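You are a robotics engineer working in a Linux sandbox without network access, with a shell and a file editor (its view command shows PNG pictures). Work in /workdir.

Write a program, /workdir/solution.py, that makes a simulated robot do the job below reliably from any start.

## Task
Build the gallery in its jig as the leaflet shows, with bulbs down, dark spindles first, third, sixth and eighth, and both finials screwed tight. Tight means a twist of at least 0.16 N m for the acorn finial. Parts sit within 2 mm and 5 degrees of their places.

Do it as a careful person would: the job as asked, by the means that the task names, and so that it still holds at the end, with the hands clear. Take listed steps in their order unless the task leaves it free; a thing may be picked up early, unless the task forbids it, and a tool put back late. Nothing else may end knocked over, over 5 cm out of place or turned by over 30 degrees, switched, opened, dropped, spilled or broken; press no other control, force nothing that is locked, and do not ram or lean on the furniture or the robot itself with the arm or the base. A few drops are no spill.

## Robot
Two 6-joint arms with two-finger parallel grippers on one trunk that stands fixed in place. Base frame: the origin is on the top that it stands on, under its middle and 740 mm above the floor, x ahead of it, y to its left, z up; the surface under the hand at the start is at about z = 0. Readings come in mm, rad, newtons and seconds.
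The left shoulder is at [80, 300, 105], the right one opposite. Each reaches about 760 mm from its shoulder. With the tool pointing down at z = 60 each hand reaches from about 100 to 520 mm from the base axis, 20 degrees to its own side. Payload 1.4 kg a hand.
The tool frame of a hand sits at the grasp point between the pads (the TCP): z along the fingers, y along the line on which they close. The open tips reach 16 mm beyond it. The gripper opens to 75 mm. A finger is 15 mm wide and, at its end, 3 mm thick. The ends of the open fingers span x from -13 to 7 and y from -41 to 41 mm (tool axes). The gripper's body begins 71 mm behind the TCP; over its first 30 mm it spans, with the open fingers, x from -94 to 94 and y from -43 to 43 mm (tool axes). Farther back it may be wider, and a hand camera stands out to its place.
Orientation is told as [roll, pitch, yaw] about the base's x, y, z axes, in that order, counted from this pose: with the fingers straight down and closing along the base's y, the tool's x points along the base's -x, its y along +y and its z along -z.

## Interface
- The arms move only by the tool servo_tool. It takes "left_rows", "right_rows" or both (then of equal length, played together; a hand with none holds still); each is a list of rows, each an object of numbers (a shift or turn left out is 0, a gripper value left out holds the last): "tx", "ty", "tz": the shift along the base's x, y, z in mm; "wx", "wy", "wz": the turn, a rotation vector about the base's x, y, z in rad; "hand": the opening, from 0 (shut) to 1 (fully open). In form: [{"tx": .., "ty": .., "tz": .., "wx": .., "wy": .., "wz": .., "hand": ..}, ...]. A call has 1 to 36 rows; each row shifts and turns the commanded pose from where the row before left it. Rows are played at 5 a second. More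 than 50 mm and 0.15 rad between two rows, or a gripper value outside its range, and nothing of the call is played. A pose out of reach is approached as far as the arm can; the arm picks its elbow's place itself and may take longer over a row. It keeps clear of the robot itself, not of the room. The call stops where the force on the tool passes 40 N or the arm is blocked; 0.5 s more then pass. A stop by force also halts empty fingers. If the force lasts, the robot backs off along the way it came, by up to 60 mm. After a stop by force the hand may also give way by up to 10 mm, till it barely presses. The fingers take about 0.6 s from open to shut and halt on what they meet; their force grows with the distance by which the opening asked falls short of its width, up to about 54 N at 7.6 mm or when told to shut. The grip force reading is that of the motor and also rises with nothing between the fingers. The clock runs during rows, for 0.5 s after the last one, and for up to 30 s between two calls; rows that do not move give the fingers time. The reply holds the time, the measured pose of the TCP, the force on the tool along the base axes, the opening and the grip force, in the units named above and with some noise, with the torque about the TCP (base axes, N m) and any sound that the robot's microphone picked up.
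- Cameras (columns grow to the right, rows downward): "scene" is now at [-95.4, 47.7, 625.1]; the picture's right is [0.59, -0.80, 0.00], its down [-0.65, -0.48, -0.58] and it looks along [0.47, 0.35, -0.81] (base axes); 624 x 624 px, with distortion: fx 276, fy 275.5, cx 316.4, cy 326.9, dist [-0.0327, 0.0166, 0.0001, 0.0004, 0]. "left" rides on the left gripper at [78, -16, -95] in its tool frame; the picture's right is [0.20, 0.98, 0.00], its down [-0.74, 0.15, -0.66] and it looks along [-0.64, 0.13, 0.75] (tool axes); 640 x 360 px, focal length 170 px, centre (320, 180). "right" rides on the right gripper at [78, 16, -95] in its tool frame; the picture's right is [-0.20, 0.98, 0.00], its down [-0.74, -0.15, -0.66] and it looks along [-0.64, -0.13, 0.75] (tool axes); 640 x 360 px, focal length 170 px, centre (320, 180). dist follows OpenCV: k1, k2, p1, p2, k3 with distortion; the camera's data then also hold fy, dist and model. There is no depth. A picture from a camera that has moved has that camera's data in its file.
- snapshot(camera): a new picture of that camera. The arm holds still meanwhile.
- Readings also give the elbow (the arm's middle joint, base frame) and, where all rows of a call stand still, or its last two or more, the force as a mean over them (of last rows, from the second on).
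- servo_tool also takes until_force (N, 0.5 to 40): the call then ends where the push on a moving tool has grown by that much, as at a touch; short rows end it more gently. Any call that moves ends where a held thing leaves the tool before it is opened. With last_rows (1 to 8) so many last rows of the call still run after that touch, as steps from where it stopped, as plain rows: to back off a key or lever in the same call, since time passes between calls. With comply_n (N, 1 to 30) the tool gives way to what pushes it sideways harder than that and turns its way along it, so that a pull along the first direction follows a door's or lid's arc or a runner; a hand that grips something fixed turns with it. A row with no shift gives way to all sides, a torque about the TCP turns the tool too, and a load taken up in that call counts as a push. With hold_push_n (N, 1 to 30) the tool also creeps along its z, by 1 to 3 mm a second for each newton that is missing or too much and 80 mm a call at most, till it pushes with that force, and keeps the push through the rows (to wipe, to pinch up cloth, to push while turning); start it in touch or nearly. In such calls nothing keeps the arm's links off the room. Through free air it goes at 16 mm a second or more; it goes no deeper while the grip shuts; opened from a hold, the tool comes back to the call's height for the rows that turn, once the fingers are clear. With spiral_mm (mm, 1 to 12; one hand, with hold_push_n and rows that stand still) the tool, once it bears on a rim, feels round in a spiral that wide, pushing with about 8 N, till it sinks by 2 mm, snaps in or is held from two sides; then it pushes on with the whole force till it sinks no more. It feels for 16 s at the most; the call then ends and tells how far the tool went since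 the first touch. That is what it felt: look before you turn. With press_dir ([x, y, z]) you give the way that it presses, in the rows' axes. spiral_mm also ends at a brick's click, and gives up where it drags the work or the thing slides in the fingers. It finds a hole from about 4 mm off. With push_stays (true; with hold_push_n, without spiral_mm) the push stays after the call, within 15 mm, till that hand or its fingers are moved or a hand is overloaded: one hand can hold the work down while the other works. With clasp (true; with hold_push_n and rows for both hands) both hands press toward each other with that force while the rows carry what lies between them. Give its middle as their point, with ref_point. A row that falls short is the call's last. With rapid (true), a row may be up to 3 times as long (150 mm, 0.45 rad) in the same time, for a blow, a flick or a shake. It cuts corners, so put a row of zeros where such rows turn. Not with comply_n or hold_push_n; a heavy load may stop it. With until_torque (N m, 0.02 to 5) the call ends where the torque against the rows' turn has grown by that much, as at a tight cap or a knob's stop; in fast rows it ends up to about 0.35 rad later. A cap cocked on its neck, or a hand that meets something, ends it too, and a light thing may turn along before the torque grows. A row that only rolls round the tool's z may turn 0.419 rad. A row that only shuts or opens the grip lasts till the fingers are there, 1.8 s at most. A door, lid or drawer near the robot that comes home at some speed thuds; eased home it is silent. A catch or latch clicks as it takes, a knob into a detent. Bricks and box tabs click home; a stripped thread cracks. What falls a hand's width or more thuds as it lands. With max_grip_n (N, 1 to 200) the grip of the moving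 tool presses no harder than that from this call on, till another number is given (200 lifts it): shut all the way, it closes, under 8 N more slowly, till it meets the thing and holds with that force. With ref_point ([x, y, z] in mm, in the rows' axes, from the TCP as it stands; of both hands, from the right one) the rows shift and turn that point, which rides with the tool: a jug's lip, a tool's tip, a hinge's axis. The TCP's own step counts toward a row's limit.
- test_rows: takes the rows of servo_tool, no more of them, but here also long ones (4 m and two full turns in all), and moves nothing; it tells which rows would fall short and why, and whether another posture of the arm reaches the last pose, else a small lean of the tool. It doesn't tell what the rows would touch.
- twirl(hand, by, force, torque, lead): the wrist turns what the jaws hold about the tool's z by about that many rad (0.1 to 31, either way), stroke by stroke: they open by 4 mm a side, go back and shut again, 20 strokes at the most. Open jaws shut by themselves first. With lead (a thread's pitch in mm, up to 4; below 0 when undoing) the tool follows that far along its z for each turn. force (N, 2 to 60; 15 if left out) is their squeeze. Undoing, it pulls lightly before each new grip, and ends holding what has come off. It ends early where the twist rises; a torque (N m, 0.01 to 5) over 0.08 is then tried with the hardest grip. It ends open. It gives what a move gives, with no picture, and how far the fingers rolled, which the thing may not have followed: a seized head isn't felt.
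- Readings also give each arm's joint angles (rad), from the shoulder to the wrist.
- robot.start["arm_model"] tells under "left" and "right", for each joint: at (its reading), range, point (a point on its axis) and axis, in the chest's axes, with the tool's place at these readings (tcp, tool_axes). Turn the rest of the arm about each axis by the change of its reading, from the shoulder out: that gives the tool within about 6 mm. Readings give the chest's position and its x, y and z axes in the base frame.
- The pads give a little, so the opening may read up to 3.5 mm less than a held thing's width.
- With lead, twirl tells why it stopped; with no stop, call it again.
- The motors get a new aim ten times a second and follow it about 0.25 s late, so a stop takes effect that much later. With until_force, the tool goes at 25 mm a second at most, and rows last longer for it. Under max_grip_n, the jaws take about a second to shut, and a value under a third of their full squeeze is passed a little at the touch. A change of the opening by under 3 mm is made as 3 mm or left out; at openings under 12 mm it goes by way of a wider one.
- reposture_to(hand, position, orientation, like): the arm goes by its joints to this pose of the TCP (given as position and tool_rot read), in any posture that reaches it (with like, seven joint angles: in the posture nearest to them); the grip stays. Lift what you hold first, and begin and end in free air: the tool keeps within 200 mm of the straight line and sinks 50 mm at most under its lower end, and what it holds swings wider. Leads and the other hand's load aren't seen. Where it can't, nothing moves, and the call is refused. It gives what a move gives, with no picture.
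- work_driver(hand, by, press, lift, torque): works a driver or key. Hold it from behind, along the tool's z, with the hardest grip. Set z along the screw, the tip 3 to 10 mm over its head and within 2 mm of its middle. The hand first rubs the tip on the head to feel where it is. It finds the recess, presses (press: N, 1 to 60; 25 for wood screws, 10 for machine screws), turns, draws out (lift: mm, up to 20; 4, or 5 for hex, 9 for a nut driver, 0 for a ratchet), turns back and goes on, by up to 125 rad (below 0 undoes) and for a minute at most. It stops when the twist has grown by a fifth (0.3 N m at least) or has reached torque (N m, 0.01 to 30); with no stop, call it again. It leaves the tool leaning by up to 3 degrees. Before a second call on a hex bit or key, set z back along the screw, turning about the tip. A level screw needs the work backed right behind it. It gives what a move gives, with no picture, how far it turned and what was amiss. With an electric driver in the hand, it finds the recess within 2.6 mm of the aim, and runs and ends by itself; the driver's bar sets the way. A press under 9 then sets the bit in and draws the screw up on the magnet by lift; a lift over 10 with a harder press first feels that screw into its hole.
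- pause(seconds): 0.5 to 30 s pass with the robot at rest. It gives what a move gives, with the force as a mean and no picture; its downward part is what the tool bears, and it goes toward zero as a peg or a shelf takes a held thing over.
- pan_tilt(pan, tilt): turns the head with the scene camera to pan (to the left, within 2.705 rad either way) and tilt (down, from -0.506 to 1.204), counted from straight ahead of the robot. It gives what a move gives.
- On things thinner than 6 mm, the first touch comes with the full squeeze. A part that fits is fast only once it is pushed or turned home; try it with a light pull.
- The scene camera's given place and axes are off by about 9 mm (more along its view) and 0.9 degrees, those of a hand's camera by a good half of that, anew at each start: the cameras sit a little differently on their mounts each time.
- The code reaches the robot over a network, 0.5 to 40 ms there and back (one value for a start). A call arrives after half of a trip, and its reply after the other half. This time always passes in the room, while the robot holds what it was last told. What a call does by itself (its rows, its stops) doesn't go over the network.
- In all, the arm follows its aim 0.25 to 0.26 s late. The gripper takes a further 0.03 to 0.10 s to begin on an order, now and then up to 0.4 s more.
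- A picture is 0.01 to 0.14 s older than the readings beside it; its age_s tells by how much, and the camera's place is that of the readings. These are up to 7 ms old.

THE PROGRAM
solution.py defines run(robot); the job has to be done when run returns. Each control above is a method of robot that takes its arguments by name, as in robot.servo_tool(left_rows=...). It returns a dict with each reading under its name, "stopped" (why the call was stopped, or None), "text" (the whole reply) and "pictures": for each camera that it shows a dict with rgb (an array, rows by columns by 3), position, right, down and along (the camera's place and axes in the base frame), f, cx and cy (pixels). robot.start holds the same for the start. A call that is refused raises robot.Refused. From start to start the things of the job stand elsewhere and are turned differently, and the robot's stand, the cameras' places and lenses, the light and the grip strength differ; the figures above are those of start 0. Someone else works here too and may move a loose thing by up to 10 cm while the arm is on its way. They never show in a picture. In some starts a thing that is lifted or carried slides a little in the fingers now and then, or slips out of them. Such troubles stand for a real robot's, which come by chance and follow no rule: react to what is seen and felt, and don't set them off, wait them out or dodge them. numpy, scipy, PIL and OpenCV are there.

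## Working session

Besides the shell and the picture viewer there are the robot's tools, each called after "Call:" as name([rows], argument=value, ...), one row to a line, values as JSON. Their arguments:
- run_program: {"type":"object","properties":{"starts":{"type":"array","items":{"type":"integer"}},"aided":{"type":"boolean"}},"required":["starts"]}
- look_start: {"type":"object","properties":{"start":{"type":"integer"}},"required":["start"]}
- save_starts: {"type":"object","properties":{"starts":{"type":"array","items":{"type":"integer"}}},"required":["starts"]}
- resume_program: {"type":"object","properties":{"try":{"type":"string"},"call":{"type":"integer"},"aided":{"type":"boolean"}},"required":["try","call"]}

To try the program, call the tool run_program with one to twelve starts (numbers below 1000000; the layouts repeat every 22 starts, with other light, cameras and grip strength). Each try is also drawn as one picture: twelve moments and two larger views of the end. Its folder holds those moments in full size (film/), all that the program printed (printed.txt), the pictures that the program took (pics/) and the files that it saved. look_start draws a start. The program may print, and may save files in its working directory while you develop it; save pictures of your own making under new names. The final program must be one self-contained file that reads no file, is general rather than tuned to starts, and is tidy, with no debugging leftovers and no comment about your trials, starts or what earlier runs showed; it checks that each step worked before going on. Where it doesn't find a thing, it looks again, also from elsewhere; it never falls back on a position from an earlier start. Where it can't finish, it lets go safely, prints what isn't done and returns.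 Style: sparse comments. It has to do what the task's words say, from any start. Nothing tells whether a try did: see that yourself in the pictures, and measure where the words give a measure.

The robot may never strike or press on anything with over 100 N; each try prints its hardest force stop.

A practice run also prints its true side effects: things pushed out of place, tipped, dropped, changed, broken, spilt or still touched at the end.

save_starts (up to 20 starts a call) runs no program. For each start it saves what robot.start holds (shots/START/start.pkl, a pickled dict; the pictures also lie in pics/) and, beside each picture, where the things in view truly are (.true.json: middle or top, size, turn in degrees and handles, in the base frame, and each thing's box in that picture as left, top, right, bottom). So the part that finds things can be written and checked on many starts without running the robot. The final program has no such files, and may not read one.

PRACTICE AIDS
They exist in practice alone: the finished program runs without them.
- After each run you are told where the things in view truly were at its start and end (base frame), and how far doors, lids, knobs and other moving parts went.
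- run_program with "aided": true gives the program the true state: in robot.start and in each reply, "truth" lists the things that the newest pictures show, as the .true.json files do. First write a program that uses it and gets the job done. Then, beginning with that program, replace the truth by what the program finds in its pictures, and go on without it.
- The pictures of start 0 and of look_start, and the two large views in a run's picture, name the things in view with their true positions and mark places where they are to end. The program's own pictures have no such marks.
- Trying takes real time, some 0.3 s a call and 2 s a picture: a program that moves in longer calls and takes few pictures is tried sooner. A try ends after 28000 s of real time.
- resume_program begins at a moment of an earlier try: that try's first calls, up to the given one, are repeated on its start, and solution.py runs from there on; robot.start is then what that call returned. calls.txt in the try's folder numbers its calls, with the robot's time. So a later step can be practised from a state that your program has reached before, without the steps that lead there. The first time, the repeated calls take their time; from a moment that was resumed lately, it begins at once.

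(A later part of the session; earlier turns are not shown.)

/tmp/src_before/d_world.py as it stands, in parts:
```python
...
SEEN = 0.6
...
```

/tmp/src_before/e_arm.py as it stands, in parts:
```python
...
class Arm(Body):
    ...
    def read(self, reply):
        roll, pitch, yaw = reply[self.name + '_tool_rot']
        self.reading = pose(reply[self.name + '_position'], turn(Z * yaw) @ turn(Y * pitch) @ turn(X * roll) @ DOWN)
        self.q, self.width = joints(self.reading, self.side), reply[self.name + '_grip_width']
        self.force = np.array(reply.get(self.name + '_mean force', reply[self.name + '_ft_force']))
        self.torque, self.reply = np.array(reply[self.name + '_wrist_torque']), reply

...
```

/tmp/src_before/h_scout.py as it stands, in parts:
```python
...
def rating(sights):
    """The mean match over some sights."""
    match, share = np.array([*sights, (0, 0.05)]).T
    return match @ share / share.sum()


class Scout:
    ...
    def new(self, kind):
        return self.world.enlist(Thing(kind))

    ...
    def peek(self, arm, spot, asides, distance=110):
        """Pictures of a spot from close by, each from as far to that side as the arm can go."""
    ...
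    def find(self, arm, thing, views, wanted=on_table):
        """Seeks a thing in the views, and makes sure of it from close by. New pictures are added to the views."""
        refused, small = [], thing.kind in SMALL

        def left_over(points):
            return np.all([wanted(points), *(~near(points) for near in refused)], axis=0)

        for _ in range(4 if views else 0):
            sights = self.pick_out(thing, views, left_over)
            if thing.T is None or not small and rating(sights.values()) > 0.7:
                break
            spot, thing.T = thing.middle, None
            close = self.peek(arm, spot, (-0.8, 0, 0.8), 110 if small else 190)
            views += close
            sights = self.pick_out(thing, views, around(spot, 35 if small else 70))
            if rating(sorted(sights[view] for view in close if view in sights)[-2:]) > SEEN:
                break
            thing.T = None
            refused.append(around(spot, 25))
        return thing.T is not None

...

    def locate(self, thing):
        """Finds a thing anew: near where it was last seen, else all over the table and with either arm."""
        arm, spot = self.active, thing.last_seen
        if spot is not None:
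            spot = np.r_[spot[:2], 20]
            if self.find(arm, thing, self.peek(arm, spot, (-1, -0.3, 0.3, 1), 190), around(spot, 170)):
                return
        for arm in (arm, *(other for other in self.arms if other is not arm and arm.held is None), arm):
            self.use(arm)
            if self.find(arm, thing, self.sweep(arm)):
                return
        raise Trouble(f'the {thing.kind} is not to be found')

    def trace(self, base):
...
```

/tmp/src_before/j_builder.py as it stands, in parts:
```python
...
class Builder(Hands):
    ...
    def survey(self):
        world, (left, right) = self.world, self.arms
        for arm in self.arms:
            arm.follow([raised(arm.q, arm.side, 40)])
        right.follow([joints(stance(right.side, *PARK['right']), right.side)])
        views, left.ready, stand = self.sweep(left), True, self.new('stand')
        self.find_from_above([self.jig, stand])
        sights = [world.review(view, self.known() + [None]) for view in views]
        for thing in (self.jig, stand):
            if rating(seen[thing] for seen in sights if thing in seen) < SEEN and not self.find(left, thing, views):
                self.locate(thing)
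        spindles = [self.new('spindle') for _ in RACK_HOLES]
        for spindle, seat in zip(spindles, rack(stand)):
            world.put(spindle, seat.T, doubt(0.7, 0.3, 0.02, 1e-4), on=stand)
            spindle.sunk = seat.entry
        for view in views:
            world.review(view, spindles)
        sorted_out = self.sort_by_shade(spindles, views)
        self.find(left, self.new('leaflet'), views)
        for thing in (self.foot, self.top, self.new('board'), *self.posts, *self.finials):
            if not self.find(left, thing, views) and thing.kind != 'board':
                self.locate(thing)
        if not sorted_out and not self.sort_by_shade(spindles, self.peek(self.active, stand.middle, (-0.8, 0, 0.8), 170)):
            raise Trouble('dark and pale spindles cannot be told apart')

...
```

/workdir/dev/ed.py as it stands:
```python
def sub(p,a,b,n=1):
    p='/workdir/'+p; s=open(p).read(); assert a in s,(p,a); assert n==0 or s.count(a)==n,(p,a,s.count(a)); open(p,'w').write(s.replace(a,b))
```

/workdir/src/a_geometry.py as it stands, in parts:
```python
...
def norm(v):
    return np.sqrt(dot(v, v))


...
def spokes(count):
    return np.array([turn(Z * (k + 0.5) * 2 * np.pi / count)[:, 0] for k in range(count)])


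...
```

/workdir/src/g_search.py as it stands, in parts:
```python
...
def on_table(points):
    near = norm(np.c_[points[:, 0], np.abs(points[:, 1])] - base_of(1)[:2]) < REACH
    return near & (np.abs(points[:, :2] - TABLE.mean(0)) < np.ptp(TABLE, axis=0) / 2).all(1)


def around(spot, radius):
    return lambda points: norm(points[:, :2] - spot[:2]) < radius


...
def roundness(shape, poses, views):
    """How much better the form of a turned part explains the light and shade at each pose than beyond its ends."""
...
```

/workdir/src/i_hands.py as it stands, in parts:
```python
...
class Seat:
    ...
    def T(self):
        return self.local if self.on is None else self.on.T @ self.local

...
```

```bash
cd /workdir; python - <<'E'
exec(open('/workdir/dev/ed.py').read())
sub('src/h_scout.py',"""            if rating(sorted(sights[view] for view in close if view in sights)[-2:]) > SEEN:
                break
""","""            close = [view for view in close if view in sights]
            bonus = max(roundness(thing.shape, thing.T[None], close)[0], 0) - 0.12 if small and close else 0
            if rating(sorted(sights[view] for view in close)[-2:]) + bonus > SEEN:
                break
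""")
sub('src/h_scout.py',"""    def locate(self, thing):
        \"\"\"Finds a thing anew: near where it was last seen, else all over the table and with either arm.\"\"\"
        arm, spot = self.active, thing.last_seen
        if spot is not None:
            spot = np.r_[spot[:2], 20]
            if self.find(arm, thing, self.peek(arm, spot, (-1, -0.3, 0.3, 1), 190), around(spot, 170)):
                return
""","""    def locate(self, thing):
        \"\"\"Finds a thing anew: near where it was last seen, else farther about, else all over the table and with either arm.\"\"\"
        arm, spot = self.active, thing.last_seen
        if spot is not None:
            spot = np.r_[spot[:2], 20]
            views = self.peek(arm, spot, (-1, -0.3, 0.3, 1), 190)
            if self.find(arm, thing, views, around(spot, 170)):
                return
            ring = spot + 190 * spokes(8)
            views = views[:4] + [view for point in ring[on_table(ring)] for view in self.peek(arm, point, [0], 150)]
            if self.find(arm, thing, views, around(spot, 330)):
                return
""")
sub('src/g_search.py',"""    return lambda points: norm(points[:, :2] - spot[:2]) < radius
""","""    return lambda points: norm(points[:, :2] - spot[:2]) < radius
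""")
sub('src/h_scout.py',"""            return np.all([wanted(points), *(~near(points) for near in refused)], axis=0)
""","""            return np.all([on_table(points), wanted(points), *(~near(points) for near in refused)], axis=0)
""")
sub('src/j_builder.py',"""        for thing in (self.foot, self.top, self.new('board'), *self.posts, *self.finials):
            if not self.find(left, thing, views) and thing.kind != 'board':
                self.locate(thing)
""","""        if not self.find(left, self.foot, views):
            self.locate(self.foot)
        board = self.new('board')
        for thing in (self.top, board, *self.finials, *self.posts):
            thing.last_seen = (self.foot if board.T is None else board).middle
            if not self.find(self.active, thing, views, around(thing.last_seen, 300)) and thing is not board:
                self.locate(thing)
""")
E
sed -n '/def find(/,/def trace/p' src/h_scout.py; python dev/build.py devlib.py exp_base.py full.py; python dev/mock.py 0 2 7 12 17 2>&1 | grep -vE "^PLAN|^STROKE|^CHECK|^BIAS" | cut -c1-200
```

```text
    def find(self, arm, thing, views, wanted=on_table):
        """Seeks a thing in the views, and makes sure of it from close by. New pictures are added to the views."""
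        refused, small = [], thing.kind in SMALL

        def left_over(points):
            return np.all([on_table(points), wanted(points), *(~near(points) for near in refused)], axis=0)

        for _ in range(4 if views else 0):
            sights = self.pick_out(thing, views, left_over)
            if thing.T is None or not small and rating(sights.values()) > 0.7:
                break
            spot, thing.T = thing.middle, None
            close = self.peek(arm, spot, (-0.8, 0, 0.8), 110 if small else 190)
            views += close
            sights = self.pick_out(thing, views, around(spot, 35 if small else 70))
            close = [view for view in close if view in sights]
            bonus = max(roundness(thing.shape, thing.T[None], close)[0], 0) - 0.12 if small and close else 0
            if rating(sorted(sights[view] for view in close)[-2:]) + bonus > SEEN:
                break
            thing.T = None
            refused.append(around(spot, 25))
        return thing.T is not None

    def find_from_above(self, things):
        """Finds large things with the head's camera."""
        view = View(self.robot.snapshot(camera='scene')['pictures']['scene'])
        for thing in things:
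            for _, T, _ in search(thing.kind, [view], self.known(), on_table, self.world.rng)[:1]:
                self.world.put(thing, T, doubt(18, 0.2, 0.001, 0.025))

    def locate(self, thing):
        """Finds a thing anew: near where it was last seen, else farther about, else all over the table and with either arm."""
        arm, spot = self.active, thing.last_seen
        if spot is not None:
            spot = np.r_[spot[:2], 20]
            views = self.peek(arm, spot, (-1, -0.3, 0.3, 1), 190)
            if self.find(arm, thing, views, around(spot, 170)):
                return
            ring = spot + 190 * spokes(8)
            views = views[:4] + [view for point in ring[on_table(ring)] for view in self.peek(arm, point, [0], 150)]
            if self.find(arm, thing, views, around(spot, 330)):
                return
        for arm in (arm, *(other for other in self.arms if other is not arm and arm.held is None), arm):
            self.use(arm)
            if self.find(arm, thing, self.sweep(arm)):
                return
        raise Trouble(f'the {thing.kind} is not to be found')

    def trace(self, base):
===== 0
[4, 4, 2, 2]
INSPECT fl 0.0 0.0 | s1 0.0 0.0 | s2 0.0 0.0 | s3 0.0 0.0 | s4 0.0 0.0 | s5 0.0 0.0 | s6 0.0 0.0 | s7 0.0 0.0 | s8 0.0 0.0 | e1 0.0 0.0 | e2 0.0 0.0 | tl - | f1 - | f2 -
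INSPECT fl 0.0 0.0 | s1 0.0 0.0 | s2 0.0 0.0 | s3 0.0 0.0 | s4 0.0 0.0 | s5 0.0 0.0 | s6 0.0 0.0 | s7 0.0 0.0 | s8 0.0 0.0 | e1 0.0 0.0 | e2 0.0 0.0 | tl 0.0 0.0 | f1 0.0 0.3 | f2 0.0 0.3
time 820 calls 556 looks 107
===== 2
[4, 4, 2, 2]
INSPECT fl 0.0 0.0 | s1 0.0 0.0 | s2 0.0 0.0 | s3 0.0 0.0 | s4 0.0 0.0 | s5 0.0 0.0 | s6 0.0 0.0 | s7 0.0 0.0 | s8 0.0 0.0 | e1 0.0 0.0 | e2 0.0 0.0 | tl - | f1 - | f2 -
INSPECT fl 0.0 0.0 | s1 0.0 0.0 | s2 0.0 0.0 | s3 0.0 0.0 | s4 0.0 0.0 | s5 0.0 0.0 | s6 0.0 0.0 | s7 0.0 0.0 | s8 0.0 0.0 | e1 0.0 0.0 | e2 0.0 0.0 | tl 0.0 0.0 | f1 0.0 0.3 | f2 0.0 0.3
time 829 calls 583 looks 115
===== 7
[4, 4, 2, 2]
INSPECT fl 0.0 0.0 | s1 0.0 0.0 | s2 0.0 0.0 | s3 0.0 0.0 | s4 0.0 0.0 | s5 0.0 0.0 | s6 0.0 0.0 | s7 0.0 0.0 | s8 0.0 0.0 | e1 0.0 0.0 | e2 0.0 0.0 | tl - | f1 - | f2 -
INSPECT fl 0.0 0.0 | s1 0.0 0.0 | s2 0.0 0.0 | s3 0.0 0.0 | s4 0.0 0.0 | s5 0.0 0.0 | s6 0.0 0.0 | s7 0.0 0.0 | s8 0.0 0.0 | e1 0.0 0.0 | e2 0.0 0.0 | tl 0.0 0.0 | f1 0.0 0.3 | f2 0.0 0.3
time 863 calls 578 looks 111
===== 12
[4, 4, 2, 2]
INSPECT fl 0.0 0.0 | s1 0.0 0.0 | s2 0.0 0.0 | s3 0.0 0.0 | s4 0.0 0.0 | s5 0.0 0.0 | s6 0.0 0.0 | s7 0.0 0.0 | s8 0.0 0.0 | e1 0.0 0.0 | e2 0.0 0.0 | tl - | f1 - | f2 -
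INSPECT fl 0.0 0.0 | s1 0.0 0.0 | s2 0.0 0.0 | s3 0.0 0.0 | s4 0.0 0.0 | s5 0.0 0.0 | s6 0.0 0.0 | s7 0.0 0.0 | s8 0.0 0.0 | e1 0.0 0.0 | e2 0.0 0.0 | tl 0.0 0.0 | f1 0.0 0.3 | f2 0.0 0.3
time 787 calls 556 looks 109
===== 17
[4, 4, 2, 2]
INSPECT fl 0.0 0.0 | s1 0.0 0.0 | s2 0.0 0.0 | s3 0.0 0.0 | s4 0.0 0.0 | s5 0.0 0.0 | s6 0.0 0.0 | s7 0.0 0.0 | s8 0.0 0.0 | e1 0.0 0.0 | e2 0.0 0.0 | tl - | f1 - | f2 -
INSPECT fl 0.0 0.0 | s1 0.0 0.0 | s2 0.0 0.0 | s3 0.0 0.0 | s4 0.0 0.0 | s5 0.0 0.0 | s6 0.0 0.0 | s7 0.0 0.0 | s8 0.0 0.0 | e1 0.0 0.0 | e2 0.0 0.0 | tl 0.0 0.0 | f1 0.0 0.3 | f2 0.0 0.3
time 808 calls 579 looks 113
```

```bash
cd /workdir && ls runs | tail -3 && wc -l src/*.py && cat src/z_run.py
```

```text
037_start119
037_start120
037_start121
  248 src/a_geometry.py
  117 src/b_kinematics.py
  213 src/c_vision.py
  243 src/d_world.py
  128 src/e_arm.py
  171 src/f_planner.py
  165 src/g_search.py
  198 src/h_scout.py
  326 src/i_hands.py
  198 src/j_builder.py
   11 src/z_run.py
 2018 total
def run(robot):
    builder = Builder(robot)
    try:
        builder.survey()
        builder.build()
    except Trouble as trouble:
        print(f'Giving up: {trouble}.')
    finally:
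        builder.withdraw()
    undone = [step.name for step in builder.steps if step.part is None]
    print(f'Not done: {", ".join(undone)}.' if undone else 'The gallery is built.')
```

```bash
cd /workdir && cat dev/full.py && cat dev/exp_base.py && cat dev/brief.py
```

```text
RESUME=None
LIMIT[0]=99
UNDO=False
def undo_test(J):
    for st in J.stages[-1]:
        f,seat=st.part,st.seat
        if f is None: continue
        a,g,first,last=J.stroke_for(f,seat)
        def at(an,lift=0): H=seat.T@flat(0,0,1+lift,an)@g.T; return a.eased(H,H[:3,3])
        J.travel(a,at(last,rise_over(f,at(last))),39); J.look(a); a.go(at(last),step=8); J.look(a); a.go(at(last)); a.grip(0); out=[]
        for an in np.arange(last+.07,min(last+2.2,first),.07):
            a.go(at(an)); out.append(a.torque[2]+np.cross(a.tool[:3,3]-seat.T[:3,3],a.force)[2]/1000)
        print('UNDO',st.name,np.array(out)); a.grip(39); a.go(at(an,35))
def run(robot):
    J=restore(robot,RESUME) if RESUME else Builder(Spy(robot))
    try:
        if not RESUME: J.survey(); save(J,'survey')
        J.build()
        if UNDO: undo_test(J)
    except Enough: pass
    except Trouble as e:
        import traceback; traceback.print_exc(file=LOG); _print('FAILED',e)
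    J.withdraw()
    _print('done',sum(s.part is not None for s in J.steps),'t',J.robot.t)
LOG=open("log.txt","w",buffering=1); _print=print
def print(*a,file=None,**k): _print(*a,file=LOG,**k)
class Spy:
    def __init__(s,robot): s._r=robot; s.start=robot.start; s.Refused=robot.Refused; s.n=0; s.truth=robot.start.get('truth'); s.t=0
    def __getattr__(s,name):
        if name.startswith('_'): raise AttributeError(name)
        f=getattr(s._r,name)
        def call(**k):
            r=f(**k); s.n+=1; s.t=r.get('time',s.t)
            if 'truth' in r: s.truth=r['truth']
            if r.get('stopped'): print('  [%d] stopped:'%s.n,r['stopped'])
            for l in r['text'].split('\n'):
                if l and not l.startswith(('left_','right_','time','chest','head pan','left joints allow','right joints allow','stopped','picture','left picture','right picture')) and name!='snapshot': print('  [%d]'%s.n,l[:300])
            return r
        return call
class Pk(pickle.Pickler):
    def persistent_id(s,o):
        if isinstance(o,Spy): return ('spy',)
        if isinstance(o,View): return ('none',)
        if isinstance(o,Shape):
            for k,v in SHAPES.items():
                if v is o: return ('shape',k)
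        if isinstance(o,type) and globals().get(o.__name__) is o and o.__module__==Spy.__module__: return ('cls',o.__name__)
class Up(pickle.Unpickler):
    def persistent_load(s,p): return s.spy if p[0]=='spy' else None if p[0]=='none' else SHAPES[p[1]] if p[0]=='shape' else globals()[p[1]]
def save(job,name):
    with open(name.replace(' ','_')+'.pkl','wb') as f: Pk(f).dump((job.robot.n,job))
    print('CHECKPOINT',name,'call',job.robot.n,'t %.0f'%job.robot.t)
checkpoint=save
def restore(robot,path):
    u=Up(open(path,'rb')); u.spy=Spy(robot); u.spy.n,job=u.load()
    for a in job.arms:
        if robot is not None and a.name+'_position' in robot.start: a.read(robot.start)
    return job
DUMP=[True]; NL=[0,None]; _study=Scout.study; MR=np.array([1,1,1,1e3,1e3,1e3])
def dev_study(s,v):
    if NL[1] is not v and DUMP[0]:
        with open('st%03d.pk'%(NL[0]+1),'wb') as f: Pk(f).dump((s.robot.n,(s,cv2.imencode('.png',v.rgb)[1],v.f,v.centre,v.T,v.arm,v.state)))
    a=v.arm; C0=a.camera()[0]; h0=a.held and a.held.T; _study(s,v); again=NL[1] is v; NL[0]+=not again; NL[1]=v
    print('  %s %d [%d] t%.0f'%('also' if again else 'look',NL[0],s.robot.n,s.robot.t),(gap(C0,v.T)*MR).round(1),' '.join('%s%s%.0f'%('*'*(t is a.held),t.kind[:2],t.match*100) for t in s.world.things if t.share>.05),'' if a.held is None else (gap(h0,a.held.T)*MR).round(1))
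    if not again: cv2.imwrite('ov%03d.jpg'%NL[0],overlay(v,s.world)[...,::-1])
    return v
Scout.study=dev_study
_pick=Scout.pick_out
def dev_pick(s,t,views,wanted):
    t0=time.process_time(); r=_pick(s,t,views,wanted)
    print('PICK',t.kind,'none' if t.T is None else '%s axis %s lean %.0f rating %.2f'%(t.middle.round(),t.T[:3,2 if t.kind in SMALL else 0],np.degrees(lean(t.T)),rating(r.values())),' '.join('%.0f'%(100*m) for m,_ in r.values()),'%.1fs'%(time.process_time()-t0)); return r
Scout.pick_out=dev_pick
_plan=Hands.plan
def dev_plan(s,t,seat,v):
    t0=time.process_time(); a,g,S,to=r=_plan(s,t,seat,v); H=t.T@S@g.T
    print('PLAN',t.kind,t.middle.round(),'lean %.0f'%np.degrees(lean(t.T)),a.name,'tilt %.0f cost %.1f'%(np.degrees(g.tilt),g.cost),'z',H[:3,2],'yz %.2f'%H[2,1],'direct' if to is seat else 'STOP %s %s'%(to.T[:3,3].round(),to.T[:3,2]),'%.1fs'%(time.process_time()-t0)); return r
Hands.plan=dev_plan
_go=Arm.go
def dev_go(a,T,step=15,**k):
    r=_go(a,T,step,**k)
    if step==2.5: print('    press [%d] to z %.1f miss'%(a.robot.n,T[2,3]),(gap(T,a.tool)*MR).round(1),'F',a.force.round(),'w',a.width)
    return r
Arm.go=dev_go
_let=Hands.let_go
def dev_let(s,a,seat,S,left):
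    print('BIAS %.1f'%sys._getframe(1).f_locals['bias']) if sys._getframe(1).f_locals['bias'] else 0
    t=a.held; _let(s,a,seat,S,left); print('LETGO',t.kind,'left %.1f'%left,'lost' if t.T is None else np.round(seat.misfit(t),2),'match %.2f'%t.match)
Hands.let_go=dev_let
_sw=Builder.stroke_for
def dev_sw(s,f,seat):
    a,g,p,q=r=_sw(s,f,seat); print('STROKE',a.name,'tilt %.0f span %.2f'%(np.degrees(g.tilt),p-q)); return r
Builder.stroke_for=dev_sw
_play=Arm.play
def dev_play(a,poses,width=None,**k):
    r=_play(a,poses,width,**k); f=sys._getframe(2)
    if sys._getframe(1).f_code.co_name=='swing_to' and a.width<32:
        L=f.f_locals; tw=a.torque[2]+np.cross(a.tool[:3,3]-L['seat'].T[:3,3],a.force)[2]/1000
        print('   screw [%d] az %.2f twist %.3f prev excess %.3f z %.2f lift %.1f'%(a.robot.n,L['angle']-L['step'],tw,L['excess'][-1],L['height'],L['lift']),a.force,a.width,'tips %.1f'%(carry(inv(L['seat'].T)@a.tool,FINGER_TIP)[:,2].min()))
    return r
Arm.play=dev_play
LIMIT=[99]
class Enough(Exception): pass
def wrap_step(name):
    f=getattr(Builder,name)
    def g(s,t,seat):
        st=[x for x in s.steps if x.seat is seat]
        if st and sum(x.part is not None for x in s.steps)>=LIMIT[0]: raise Enough()
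        f(s,t,seat)
        if st: st[0].part=t; save(s,st[0].name)
    setattr(Builder,name,g)
wrap_step('install'); wrap_step('fasten')
_ins=Builder.inspect
def dev_ins(s):
    _ins(s); print('INSPECT',' | '.join('%s %s'%(x.name[0]+x.name[-1],'-' if x.part is None else '%.1f %.1f'%x.seat.misfit(x.part)[:2]) for x in s.steps))
Builder.inspect=dev_ins
_ver=Hands.verify
def dev_ver(s,a,t):
    r=_ver(s,a,t); print('VERIFY',t.kind,r,'%.2f'%t.match); return r
Hands.verify=dev_ver
def timed(f):
    def g(*a,**k):
        t=time.process_time(); r=f(*a,**k); t=time.process_time()-t
        if t>1.5: print('   slow',f.__name__,'%.1f'%t)
        return r
    return g
route=timed(route)
def get(job,kind): return [t for t in job.world.things if t.kind==kind]
def tell(job,word):
    for t in job.robot.truth or []:
        if word in t['name']: print('   truth',t['name'],t['centre'],t.get('yaw'),t.get('tilt'))
def say(a,tag): print('  ',tag,'tool',a.tool[:3,3],'lag',gap(a.sent,a.reading)[:3],'F',a.force,'M',a.torque,'w',a.width,a.reply[a.name+'_grasp_force'])
_try=Scout.try_travel
def dev_try(s,a,T,width=None):
    r=_try(s,a,T,width)
    if not r:
        print('   no way to',T[:3,3],T[:3,2],'q',a.aim(T))
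        with open('noway%d.pk'%s.robot.n,'wb') as f: Pk(f).dump((s.robot.n,(s,a,T,width)))
    return r
Scout.try_travel=dev_try
QLOG=open('q.txt','w',buffering=1)
_play3=_play
def _play(a,poses,width=None,**k):
    r=_play3(a,poses,width,**k)
    if r and 'left_joint angles' in a.reply: QLOG.write(' '.join('%.5f'%x for x in (a.robot.n,a.side,*joints(a.sent,a.side),*a.q,*a.force,*a.torque,*a.sense,*a.reply[a.name+'_joint angles']))+'\n')
    return r
import sys,re,glob
for d in sorted(sum([glob.glob('/workdir/runs/%s*'%a) for a in sys.argv[1:]],[])):
    print('==',d.split('/')[-1]); L=open(d+'/log.txt').read().split('\n'); n=0; out=[]; looks=0; prev=''
    for l in L:
        if l.startswith('    press'): n+=1
        elif l.startswith('  look'): looks+=1
        elif l.startswith('PLAN'):
            m=re.match(r'PLAN (\w+).*lean (\d+) (\w+) tilt (\S+).*(direct|STOP)',l); out.append('\n' if m[1][:2] in('fi',) else ''); out.append(' %s%s%s t%s%s'%(m[1][:2],'~' if int(m[2])>8 else '','R' if m[3]=='right' else '',m[4],' STOP' if m[5]=='STOP' else '')); n=looks=0
        elif l.startswith('LETGO'):
            m=re.match(r'LETGO .* left (\S+) (.*) match (\S+)',l); out.append(' p%d l%d%s m%s;'%(n,looks,' LEFT '+m[1] if float(m[1])>1.2 else '',m[3][2:]))
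        elif l.startswith('   screw'): prev=(prev+' '+l.split('twist ')[1][:4])[-20:]
        elif l.startswith('CHECKPOINT finial'): out.append(' tw'+prev)
        elif l.startswith('CHECKPOINT survey'): out.append(' survey '+l.split('survey')[1])
        elif l.startswith('BIAS'): out.append(' b'+l[5:])
        elif l.startswith('STROKE'): out.append(' '+l[7:])
        elif l.startswith('INSPECT'):
            v=re.findall(r'(-?\d+\.\d) (-?\d+\.\d)',l); out.append(' INSPECT n%d max %.1f %.1f'%(len(v),max(float(a) for a,b in v),max(abs(float(b)) for a,b in v)))
        elif l.startswith(('Trying','VERIFY','   no way','   slow','UNDO','Traceback','<run')) or re.match(r'  \[\d+\]',l): out.append('\n  ! '+l.strip()[:200]+'\n')
    print(re.sub('\n+','\n',''.join(out)))
```

```bash
cd /workdir && python dev/build.py devlib.py exp_base.py full.py && cat src/a_geometry.py src/b_kinematics.py
```

```text
"""Builds the spindle gallery in its jig. Lengths are in mm, angles in rad."""
from contextlib import suppress
from functools import lru_cache
from itertools import product

import cv2
import numpy as np

EYE = np.eye(3)
X, Y, Z = EYE


# ---------------------------------------------------------------- poses

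def dot(a, b):
    return np.einsum('...i,...i', a, b)


def norm(v):
    return np.sqrt(dot(v, v))


def unit(v):
    return v / np.maximum(norm(v), 1e-9)[..., None]


def turn(w):
    return cv2.Rodrigues(np.array(w, float))[0]


def pose(p=(0, 0, 0), R=EYE):
    T = np.eye(4)
    T[:3, :3], T[:3, 3] = R, p
    return T


def spin(w):
    return pose(R=turn(w))


def flat(x, y, z, yaw=0.0):
    return pose((x, y, z), turn(Z * yaw))


def inv(T):
    return pose(-T[:3, 3] @ T[:3, :3], T[:3, :3].T)


def carry(T, points):
    return np.asarray(points, float) @ T[:3, :3].T + T[:3, 3]


def shifted(T, by):
    return pose(T[:3, 3] + by, T[:3, :3])


def nudged(T, twist):
    return pose(T[:3, 3] + twist[:3], turn(twist[3:]) @ T[:3, :3])


def about(point, w):
    R = turn(w)
    return pose(point - R @ point, R)


def gap(A, B):
    """The twist that nudges A to B."""
    return np.r_[B[:3, 3] - A[:3, 3], cv2.Rodrigues(B[:3, :3] @ A[:3, :3].T)[0].ravel()]


def lever(r):
    """Moves a twist to a point that lies r away."""
    M = np.eye(6)
    M[:3, 3:] = [[0, r[2], -r[1]], [-r[2], 0, r[0]], [r[1], -r[0], 0]]
    return M


def both(R):
    return np.kron(np.eye(2), R)


def swing(a, b):
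    """The shortest turn from direction a to direction b."""
    c = np.cross(a, b)
    return turn(unit(c) * np.arctan2(norm(c), np.dot(a, b)))


def lean(T):
    return np.arccos(np.clip(T[2, 2], -1, 1))


def heading(v):
    return np.arctan2(v[1], v[0])


def spokes(count):
    return np.array([turn(Z * (k + 0.5) * 2 * np.pi / count)[:, 0] for k in range(count)])


# ---------------------------------------------------------------- shapes

class Shape:
    """Boxes and turned profiles, with the edges that a camera sees of them."""
    RIM, HOLE, CREASE, UNSEEN = range(4)
    WEIGHT = np.array([1, 1, 0.35, 0], np.float32)

    def __init__(self, boxes=(), blocks=(), lathes=(), holes=(), lines=(), drums=(), bulk=(), step=6.0):
        self.boxes = [np.array(b, float) for b in (*boxes, *blocks)]
        self.lathes = [(x * X + y * Y, np.array(profile, float)) for x, y, profile in lathes]
        self.step, marks, bands, skin = step, [], [], []
        for box, i, a, b in product(self.boxes[:len(boxes)], range(3), (0, 1), (0, 1)):
            j, k = (i + 1) % 3, (i + 2) % 3
            ends = box.copy()
            ends[:, j], ends[:, k] = box[a, j], box[b, k]
            marks += self.line(*ends, EYE[j] * (2 * a - 1), EYE[k] * (2 * b - 1))
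        for line in lines:
            marks += self.line(*np.array(line, float))
        for x, y, z, r, up in holes:
            marks += self.ring(np.array([x, y, z]), r, (0, up), (0, up), self.HOLE)
        for centre, profile in self.lathes:
            steps = np.diff(profile, axis=0)
            normals = unit(steps[:, ::-1] * [1, -1])
            for i, n in enumerate(normals):
                bend = np.linalg.det(normals[i - 1:i + 1]) if i else 0
                if bend > 0.3:
                    kind = self.CREASE if bend > 0.85 else self.UNSEEN
                    marks += self.ring(centre + Z * profile[i, 1], profile[i, 0], normals[i - 1], n, kind)
                count = int(np.ceil(norm(steps[i]) / 3)) if n[0] > 0.2 else 0
                bands += [[*centre[:2], *(profile[i] + steps[i] * (k + 0.5) / count), *n] for k in range(count)]
                count = int(np.ceil(norm(steps[i]) / 6))
                rings = [profile[i] + steps[i] * (k + 0.5) / count for k in range(count)]
                skin += [[*(centre + r * e + z * Z), *(n[0] * e + n[1] * Z)] for r, z in rings for e in spokes(12) if r > 4]
        self.marks, self.bands = np.array(marks).reshape(-1, 13), np.array(bands).reshape(-1, 6)
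        self.skin = np.array(skin, np.float32)
        self.solids = np.array([[*b.mean(0), *(b[1] - b[0]) / 2, 0] for b in self.boxes + list(np.array(bulk))]
                               + [[x, y, (lo + hi) / 2, r, r, (hi - lo) / 2, 1] for x, y, r, lo, hi in drums])
        rounds = [(x, y, z, r) for x, y, r, lo, hi in drums for z in np.linspace(lo, hi, int((hi - lo) / 10) + 2)]
        self.cloud = np.array([m[:3] for m in marks] + [
            (x + r * np.cos(a), y + r * np.sin(a), z) for x, y, z, r in rounds for a in np.arange(6) * np.pi / 3])
        self.count = int(np.where(self.marks[:, 12] == self.UNSEEN, 0.4, 1).sum()) + 2 * len(bands)
        self.middle = (self.cloud.min(0) + self.cloud.max(0)) / 2
        self.radius = norm(self.cloud - self.middle).max()

    def line(self, p, q, a, b):
        length = norm(q - p)
        count = int(max(1, min(length, 9 * np.sqrt(length)) / self.step))
        return [[*(p + (q - p) * (k + 0.5) / count), *unit(q - p), *a, *b, self.CREASE] for k in range(count)]

    def ring(self, centre, r, a, b, kind):
        sense = a[1] if kind == self.HOLE else 1
        return [[*(centre + r * e), *np.cross(Z, e) * sense, *(a[0] * e + a[1] * Z), *(b[0] * e + b[1] * Z), kind]
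                for e in spokes(int(np.clip(r * 2.2, 10, 24)))]

    def edges(self, eye, every=1):
        """For one eye or many: edge points, the normals of their sight planes, and their kinds."""
        eye, marks = eye[..., None, :], self.marks[::every].astype(eye.dtype)
        points, tangent, a, b = np.split(marks[:, :12], 4, axis=1)
        sight, rim = unit(eye - points), marks[:, 12] != self.HOLE
        fa, fb, normal = dot(sight, a), dot(sight, b), unit(np.cross(tangent, sight))
        normal[rim & (dot(normal, a + b) < 0)] *= -1
        kind = np.where(np.minimum(fa, fb) > 0, marks[:, 12].astype(int), self.RIM)
        kind[np.maximum(fa, fb) < np.where(rim, 0.08, 0.25)] = self.UNSEEN
        out = [(points + 0 * sight, normal, kind)]
        x, y, r, z, nr, nz = self.bands[::every].astype(eye.dtype).T
        ex, ey, ez = eye[..., 0] - x, eye[..., 1] - y, eye[..., 2] - z
        c = (nr * r - nz * ez) / (nr * np.hypot(ex, ey) + 1e-9)
        for side in (-1, 1):
            f = np.arctan2(ey, ex) + side * np.arccos(np.clip(c, -1, 1))
            u, v = np.cos(f), np.sin(f)
            out.append((np.stack([x + r * u, y + r * v, z + 0 * f], -1), np.stack([nr * u, nr * v, nz + 0 * f], -1),
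                        np.where(np.abs(c) < 0.95, self.RIM, self.UNSEEN)))
        return [np.concatenate(part, eye.ndim - 2) for part in zip(*out)]

    def hides(self, eye, points, grow=-0.25):
        far, ray = norm(points - eye) - 0.5, unit(points - eye)
        ray[np.abs(ray) < 1e-9] = 1e-9
        hidden = np.zeros(len(points), bool)
        for lo, hi in self.boxes:
            a, b = (lo - grow - eye) / ray, (hi + grow - eye) / ray
            enter, leave = np.minimum(a, b).max(1), np.maximum(a, b).min(1)
            hidden |= (enter < leave) & (enter < far) & (leave > 0)
        for centre, profile in self.lathes:
            e, level = eye - centre, ray[:, 0] ** 2 + ray[:, 1] ** 2
            mid = -(ray[:, :2] @ e[:2]) / level
            half = np.sqrt(np.maximum(((profile[:, 0].max() + grow) ** 2 - e[:2] @ e[:2]) / level + mid ** 2, 0))
            a, b = (profile[0, 1] - grow - e[2]) / ray[:, 2], (profile[-1, 1] + grow - e[2]) / ray[:, 2]
            enter = np.maximum(np.maximum(mid - half, np.minimum(a, b)), 0)
            leave = np.minimum(np.minimum(mid + half, np.maximum(a, b)), far)
            i = np.nonzero(enter < leave)[0]
            if len(i):
                depth = enter[i, None] + (leave - enter)[i, None] * np.linspace(0.02, 0.98, 14)
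                p = e + depth[..., None] * ray[i, None]
                wall = np.interp(p[..., 2], profile[1:-1, 1], profile[1:-1, 0]) + grow
                hidden[i] |= (norm(p[..., :2]) < wall).any(1)
        return hidden


JIG_TOP, BOARD_TOP, RACK_TOP = 26.0, 9.0, 21.0
FOOT_HIGH, TOP_HIGH, POST_HIGH, ROD_HIGH, TENON = 20.0, 16.0, 60.0, 106.0, 9.0
HOLES = (np.arange(8) - 3.5) * 28
RODS = (-127.0, 127.0)
RACK_HOLES = list(product((-100, -45, 10, 65), (0, 75)))


def slab(x, y, lo, hi):
    return (-x, -y, lo), (x, y, hi)


def jig_shape():
    top, inner, outer, tip, end, back = 34.5, 18.4, 31.3, 109.5, 145.5, 158.5
    blocks, lines = [], []
    for s, t in product((-1, 1), (-1, 1)):
        for a, b in (((tip, inner), (back, outer)), ((end, 0), (back, inner))):
            blocks.append(np.sort([(s * a[0], t * a[1], JIG_TOP), (s * b[0], t * b[1], top)], axis=0))
        path = np.array([(end, 0), (end, inner), (tip, inner), (tip, outer), (back, outer), (back, 0)]) * [s, t]
        for a, b, n in zip(path, path[1:], (-s * X, -t * Y, -s * X, t * Y, s * X)):
            lines += [((*a, top), (*b, top), n, Z), ((*a, JIG_TOP), (*b, JIG_TOP), n, -Z)]
    return Shape(boxes=[slab(back, 100, 0, JIG_TOP)], blocks=blocks, lines=lines)


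def leaflet_shape():
    corners = np.array([(-210, -96, 2), (210, -96, 2), (210, 42, 264), (-210, 42, 264)], float)
    face = unit(np.cross(X, corners[2] - corners[1]))
    lines = [(a, b, face, 0.1 * unit(np.cross(b - a, face)) - face) for a, b in zip(corners, np.roll(corners, -1, 0))]
    return Shape(lines=lines, bulk=[((-212, 23 * k - 98, 0), (212, 96, 44 * k + 46)) for k in range(6)], step=9)


BOARD = slab(164.7, 144.7, 0, BOARD_TOP)
ROD = [(0, 20), (2.7, 20), (2.7, 105.5), (0, 105.5)]
SPINDLE = [(0, 0), (3.9, 0), (3.9, 9), (7.3, 9.01), (7.3, 13.8), (4.4, 17.8), (8.1, 23.6), (8.1, 31.6), (6.4, 42),
           (4.7, 49), (6.2, 54.5), (6.9, 58.7), (6.9, 68.9), (3.9, 68.91), (3.9, 77.3), (0, 77.3)]
POST = [(0, 0), (11.7, 0), (11.7, 12.4), (9.3, 15), (9.7, 30), (9.3, 45), (11.7, 47.6), (11.7, 59.8), (0, 59.8)]
FINIAL = [(0, 0), (12, 0), (13.7, 1.8), (13.7, 13.6), (10.8, 15.3), (11.3, 19), (9.7, 24), (6, 28.3), (0, 31.7)]
SHAPES = {
    'jig': jig_shape(),
    'leaflet': leaflet_shape(),
    'board': Shape(boxes=[BOARD], step=9),
    'stand': Shape(boxes=[BOARD] + [((-124.6, y - 16, BOARD_TOP), (90, y + 16, RACK_TOP)) for y in (0, 75)], step=8),
    'foot rail': Shape(boxes=[slab(144.9, 17.6, 0, 19.7)], lathes=[(x, 0, ROD) for x in RODS],
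                       holes=[(x, 0, FOOT_HIGH, 4.1, 1) for x in HOLES], drums=[(x, 0, 3, 20, ROD_HIGH) for x in RODS]),
    'top rail': Shape(boxes=[slab(144.7, 14.4, 0, 15.7)], holes=[(x, 0, TOP_HIGH, 3, 1) for x in RODS]),
    'spindle': Shape(lathes=[(0, 0, SPINDLE)], drums=[(0, 0, 4.2, 0, 78), (0, 0, 7.3, 9, 69), (0, 0, 8.5, 22, 38)]),
    'post': Shape(lathes=[(0, 0, POST)], holes=[(0, 0, POST_HIGH, 3, 1), (0, 0, 0, 3, -1)], drums=[(0, 0, 12, 0, 60)]),
    'finial': Shape(lathes=[(0, 0, FINIAL)], holes=[(0, 0, 0, 3, -1)],
                    drums=[(0, 0, 14, 0, 15), (0, 0, 11.5, 15, 24), (0, 0, 7, 24, 32)]),
}


# ---------------------------------------------------------------- arm geometry

LOW = np.array([-2.583, -1.535, 0.4, -1.535, 0.035, -2.059])
HIGH = np.array([3.019, 2.059, 3.054, 1.535, 3.106, 2.059])
SHOULDER, UPPER, FORE, CRANK, WRIST = np.array([20.0, 0, 105]), 264.0, 245.0, 60.0, 74.0
TOOL = np.array([44.0, 0, 166.3])
MASSES = np.array([1.47, 0.98, 0.47, 0.4, 0.7])
DOWN = np.diag([-1.0, 1, -1])

# A finger's corners in the tool frame, y counted outward from its gripping face.
FINGER_TIP = np.array([(3.6, -0.6, 16), (6.0, 2.5, 16), (-2.2, 0, 16), (-2.2, 3, 16), (-16.8, 0.2, 0.5), (-16.8, 5, 0.5),
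                       (6.5, 7.5, -12.8), (6.5, 1, -12.8), (-28.4, 1, -12.8), (-28.4, 7.5, -12.8)])
FINGER_ROOT = np.vstack([FINGER_TIP[-4:], [(6.6, 23.5, -51), (6.5, 3.2, -51), (8, 25, -72), (8, 3, -72),
                                           (-69.7, 3.8, -60), (-69.7, 24, -60)]])
FINGER_FRONT = np.array([(6.04, 2.53, 15.87), (6.5, 7.48, -12.75), (6.65, 23.5, -51)])
FINGER_BACK = np.array([(-2.23, 0.03, 16), (-16.8, 0.22, 0.47), (-51, 2.5, -38.8)])
FINGER_INNER = np.array([(3.58, -0.58, 15.86), (6.46, 3.16, -51)])
PALM = np.array(list(product((-94, 8), (-48, 48), (-60, -125))), float)
FULL_OPEN = 75.0


def base_of(side):
    return np.array([60.0, 300 * side, 0])


def chain(q, side):
    """The tool's pose, and a point and a direction on each joint's axis."""
    R = turn(Z * -side * q[0])
    points, axes = [base_of(side)], [Z * -side]
    for link, angle in zip((SHOULDER, UPPER * Z, FORE * Z - CRANK * X), q[1:4]):
        points.append(points[-1] + R @ link)
        axes.append(R[:, 1])
        R = R @ turn(Y * angle)
    points += [points[-1] + WRIST * R[:, 2]] * 2
    axes.append(-side * R[:, 0])
    R = R @ turn(X * -side * (q[4] - np.pi / 2))
    axes.append(-side * R[:, 2])
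    R = R @ turn(Z * -side * q[5])
    return pose(points[-1] + R @ TOOL, R), np.array(points), np.array(axes)


def joints(T, side):
    """Joint angles for a tool pose; a pose too far away takes the elbow beyond its limit."""
    w = T[:3, 3] - T[:3, :3] @ TOOL - base_of(side)
    M = turn(Z * -heading(w)) @ T[:3, :3]
    pitch, yaw = np.arctan2(M[0, 2], M[2, 2]), np.arcsin(np.clip(-M[1, 2], -1, 1))
    pitch = (pitch + 1) % (2 * np.pi) - 1
    N = turn(X * -yaw) @ turn(Y * -pitch) @ M
    x = np.hypot(w[0], w[1]) - SHOULDER[0] - WRIST * np.sin(pitch)
    z = w[2] - SHOULDER[2] - WRIST * np.cos(pitch)
    fore = np.hypot(FORE, CRANK)
    c = (x * x + z * z - UPPER ** 2 - fore ** 2) / (2 * UPPER * fore)
    bend = np.arccos(np.clip(c, -1, 0.987))
    q1 = np.arctan2(x, z) - np.arctan2(fore * np.sin(bend), UPPER + fore * np.cos(bend))
    q2, beyond = bend + np.arctan2(CRANK, FORE), max(np.hypot(x, z) - 514.6, 0) / 100
    return np.array([-side * heading(w), q1, q2 - beyond, pitch - q1 - q2, np.pi / 2 - side * yaw, -side * heading(N[:, 0])])


def outward(T, side):
    """The level direction from the arm's base to its wrist."""
    return unit((T[:3, 3] - T[:3, :3] @ TOOL - base_of(side)) * [1, 1, 0])


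def overhang(q):
    """How far the wrist lies ahead of the base's axis."""
    upper, fore, wrist = np.cumsum(q[1:4])
    return SHOULDER[0] + UPPER * np.sin(upper) + FORE * np.sin(fore) - CRANK * np.cos(fore) + WRIST * np.sin(wrist)


def leeway(q):
    return min((q - LOW).min(), (HIGH - q).min(), (overhang(q) - 30) / 300)


def gravity(T, points, axes):
    """The torque of the arm's own weight on each joint, in N m."""
    centres = np.vstack([(points[1:4] + points[2:5]) / 2, points[4] + 20 * T[:3, 2], carry(T, (-40, 0, -85))])
    out = np.zeros(6)
    for j in range(1, 6):
        arm = MASSES[j - 1:] @ (centres[j - 1:] - points[j])
        out[j] = 9.81e-3 * (axes[j, 1] * arm[0] - axes[j, 0] * arm[1])
    return out


def on_finger(points, sign, width):
    return (points + Y * width / 2) * [1, sign, 1]


@lru_cache(None)
def hand_balls(side, width):
    """Balls (x, y, z, radius) in the tool frame that cover the fingers and the body."""
    finger = []
    for z in (14.5, 11, 7, 3, -2, -7, -13, -20, -28, -37, -47, -58):
        thick = np.interp(-z, (-16, 12.8, 51), (3, 7.5, 23.5))
        back = np.interp(-z, (-16, -0.5, 60), (-5, -18, -70)) + thick / 2
        front = 7 - thick / 2
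        finger += [(x, thick / 2, z, thick * 0.55) for x in np.linspace(back, front, int((front - back) / thick * 1.3) + 2)]
    finger = np.array(finger)
    fingers = np.vstack([np.c_[on_finger(finger[:, :3], sign, width), finger[:, 3]] for sign in (-1, 1)])
    body = [(x, y, z, 17) for x in np.linspace(-80, -5, 5) for y in (-32, -11, 11, 32) for z in (-76, -98)]
    body += [(78, -16 * side, -97, 23), (50, -10 * side, -108, 18), (25, -5 * side, -112, 18)]
    body += [(-44, 0, z, 38) for z in (-125, -150, -175)]
    return fingers, np.array(body, float)


def elbow_room(T, points, side):
    """How far the hand keeps from its own upper arm."""
    balls = np.vstack(hand_balls(side, round(FULL_OPEN)))
    v, along = carry(T, balls[:, :3]) - points[1], unit(points[2] - points[1])
    return (norm(v - np.outer(np.clip(v @ along, 0, UPPER), along)) - balls[:, 3]).min() - 56


def arm_balls(points, axes, side):
    links = [points[k] + (points[k + 1] - points[k]) * f for k in (2, 3) for f in (0, 0.25, 0.5, 0.75)]
    motor = [points[4] + side * axes[4] * d for d in (35, 65)]
    return np.array(links + motor), np.array([45] * 8 + [36] * 2)
```

Call:
run_program(starts=[111,120,200,202,205,208,216,221,204,218,214,220])

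```text
start 111: the simulator could not run this start; take another

start 120: the simulator could not run this start; take another

start 200: the simulator could not run this start; take another

start 202: the simulator could not run this start; take another

start 205: the simulator could not run this start; take another

start 208: the simulator could not run this start; take another

start 216: the simulator could not run this start; take another

start 221: the program ran to its end; ended at 1393 s after 825 calls; force stops 0; side effects: none; picture: runs/038_start221/film.png
truly, at the start (base frame, mm): gallery jig middle [335.0, 330.0, 18.0], turned -90.0 degrees; gallery foot rail middle [335.0, 550.0, 62.0], turned 0.0 degrees; gallery top rail middle [294.0, 627.0, 17.0], turned 4.0 degrees; end post middle [279.0, 749.0, 39.0], turned -148.0 degrees; end post middle [346.0, 820.0, 11.0], turned 1.0 degrees; dark spindle middle [235.0, 90.0, 51.0], turned -90.0 degrees; dark spindle middle [290.0, 90.0, 51.0], turned -90.0 degrees; dark spindle middle [345.0, 90.0, 51.0], turned -90.0 degrees; dark spindle middle [400.0, 90.0, 51.0], turned -90.0 degrees; pale spindle middle [235.0, 15.0, 51.0], turned -90.0 degrees; pale spindle middle [290.0, 15.0, 51.0], turned -90.0 degrees; pale spindle middle [345.0, 15.0, 51.0], turned -90.0 degrees; pale spindle middle [400.0, 15.0, 51.0], turned -90.0 degrees; acorn finial middle [381.0, 683.0, 25.0], turned 93.0 degrees; acorn finial middle [483.0, 766.0, 25.0], turned 1.0 degrees; gallery leaflet middle [625.0, 330.0, 133.0], turned -90.0 degrees
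truly, at the end (base frame, mm): gallery jig middle [335.0, 330.0, 18.0], turned -90.0 degrees; gallery foot rail middle [335.0, 330.0, 79.0], turned 90.0 degrees; gallery top rail middle [335.0, 330.0, 114.0], turned 90.0 degrees; end post middle [336.0, 457.0, 76.0], turned -130.0 degrees; end post middle [335.0, 203.0, 76.0], turned -109.0 degrees; dark spindle middle [335.0, 428.0, 76.0], turned 45.0 degrees; dark spindle middle [335.0, 372.0, 76.0], turned -45.0 degrees; dark spindle middle [335.0, 288.0, 76.0], turned -60.0 degrees; dark spindle middle [335.0, 232.0, 76.0], turned -61.0 degrees; pale spindle middle [335.0, 400.0, 76.0], turned 46.0 degrees; pale spindle middle [335.0, 344.0, 76.0], turned -43.0 degrees; pale spindle middle [335.0, 316.0, 76.0], turned -45.0 degrees; pale spindle middle [335.0, 260.0, 76.0], turned -46.0 degrees; acorn finial middle [335.0, 457.0, 138.0], turned -75.0 degrees; acorn finial middle [335.0, 203.0, 138.0], turned 149.0 degrees; left gallery parts board middle [335.0, 645.0, 5.0], turned -90.0 degrees
truly, parts that move: vice jaw slides from 0 (shut) to 80 (open) mm: -0 at the start, -0 to -0 on the way, -0 at the end
done 14 t 1393.0

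start 204: the simulator could not run this start; take another

start 218: the simulator could not run this start; take another

start 214: the simulator could not run this start; take another

start 220: the simulator could not run this start; take another
```

```bash
cd /workdir && ls -d runs/038* && for d in runs/038*; do echo $d $(ls $d | wc -l); done; df -h /workdir /tmp | cat; free -m; du -sh runs; ps aux --sort=-%mem | head -8
```

```text
runs/038_start111
runs/038_start120
runs/038_start200
runs/038_start202
runs/038_start204
runs/038_start205
runs/038_start208
runs/038_start214
runs/038_start216
runs/038_start218
runs/038_start220
runs/038_start221
runs/038_start111 23
runs/038_start120 23
runs/038_start200 23
runs/038_start202 23
runs/038_start204 23
runs/038_start205 23
runs/038_start208 23
runs/038_start214 23
runs/038_start216 23
runs/038_start218 23
runs/038_start220 23
runs/038_start221 291
Filesystem      Size  Used Avail Use% Mounted on
/dev/vda        252G   11G   71G  14% /
/dev/vda        252G   11G   71G  14% /
               total        used        free      shared  buff/cache   available
Mem:            3984         406        3400          13         418        3577
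Swap:              0           0           0
8.6G	runs
USER       PID %CPU %MEM    VSZ   RSS TTY      STAT START   TIME COMMAND
root         1  0.3  0.3  68680 15664 ?        S<Ll Jan01   5:29 /process_api --firecracker-init --addr 0.0.0.0:2024 --max-ws-buffer-size 32768 --block-local-connections --log-vsock-port 5002 --control-vsock-port 5001 --listen-vsock-port 2024 --tcp-readiness-only --auth-required
agent     3356  0.0  0.1   7112  4200 ?        R    22:49   0:00 ps aux --sort=-%mem
agent     3311  0.0  0.0   6200  3344 ?        S    22:49   0:00 bash /dev/fd/3
agent      449  0.0  0.0   6200  3340 ?        Ss   Jan01   0:00 bash /dev/fd/3
agent     3357  0.0  0.0   7696  3212 ?        S    22:49   0:00 head -8
agent     3312  0.0  0.0   5940  3112 ?        S    22:49   0:00 bash /dev/fd/3
```

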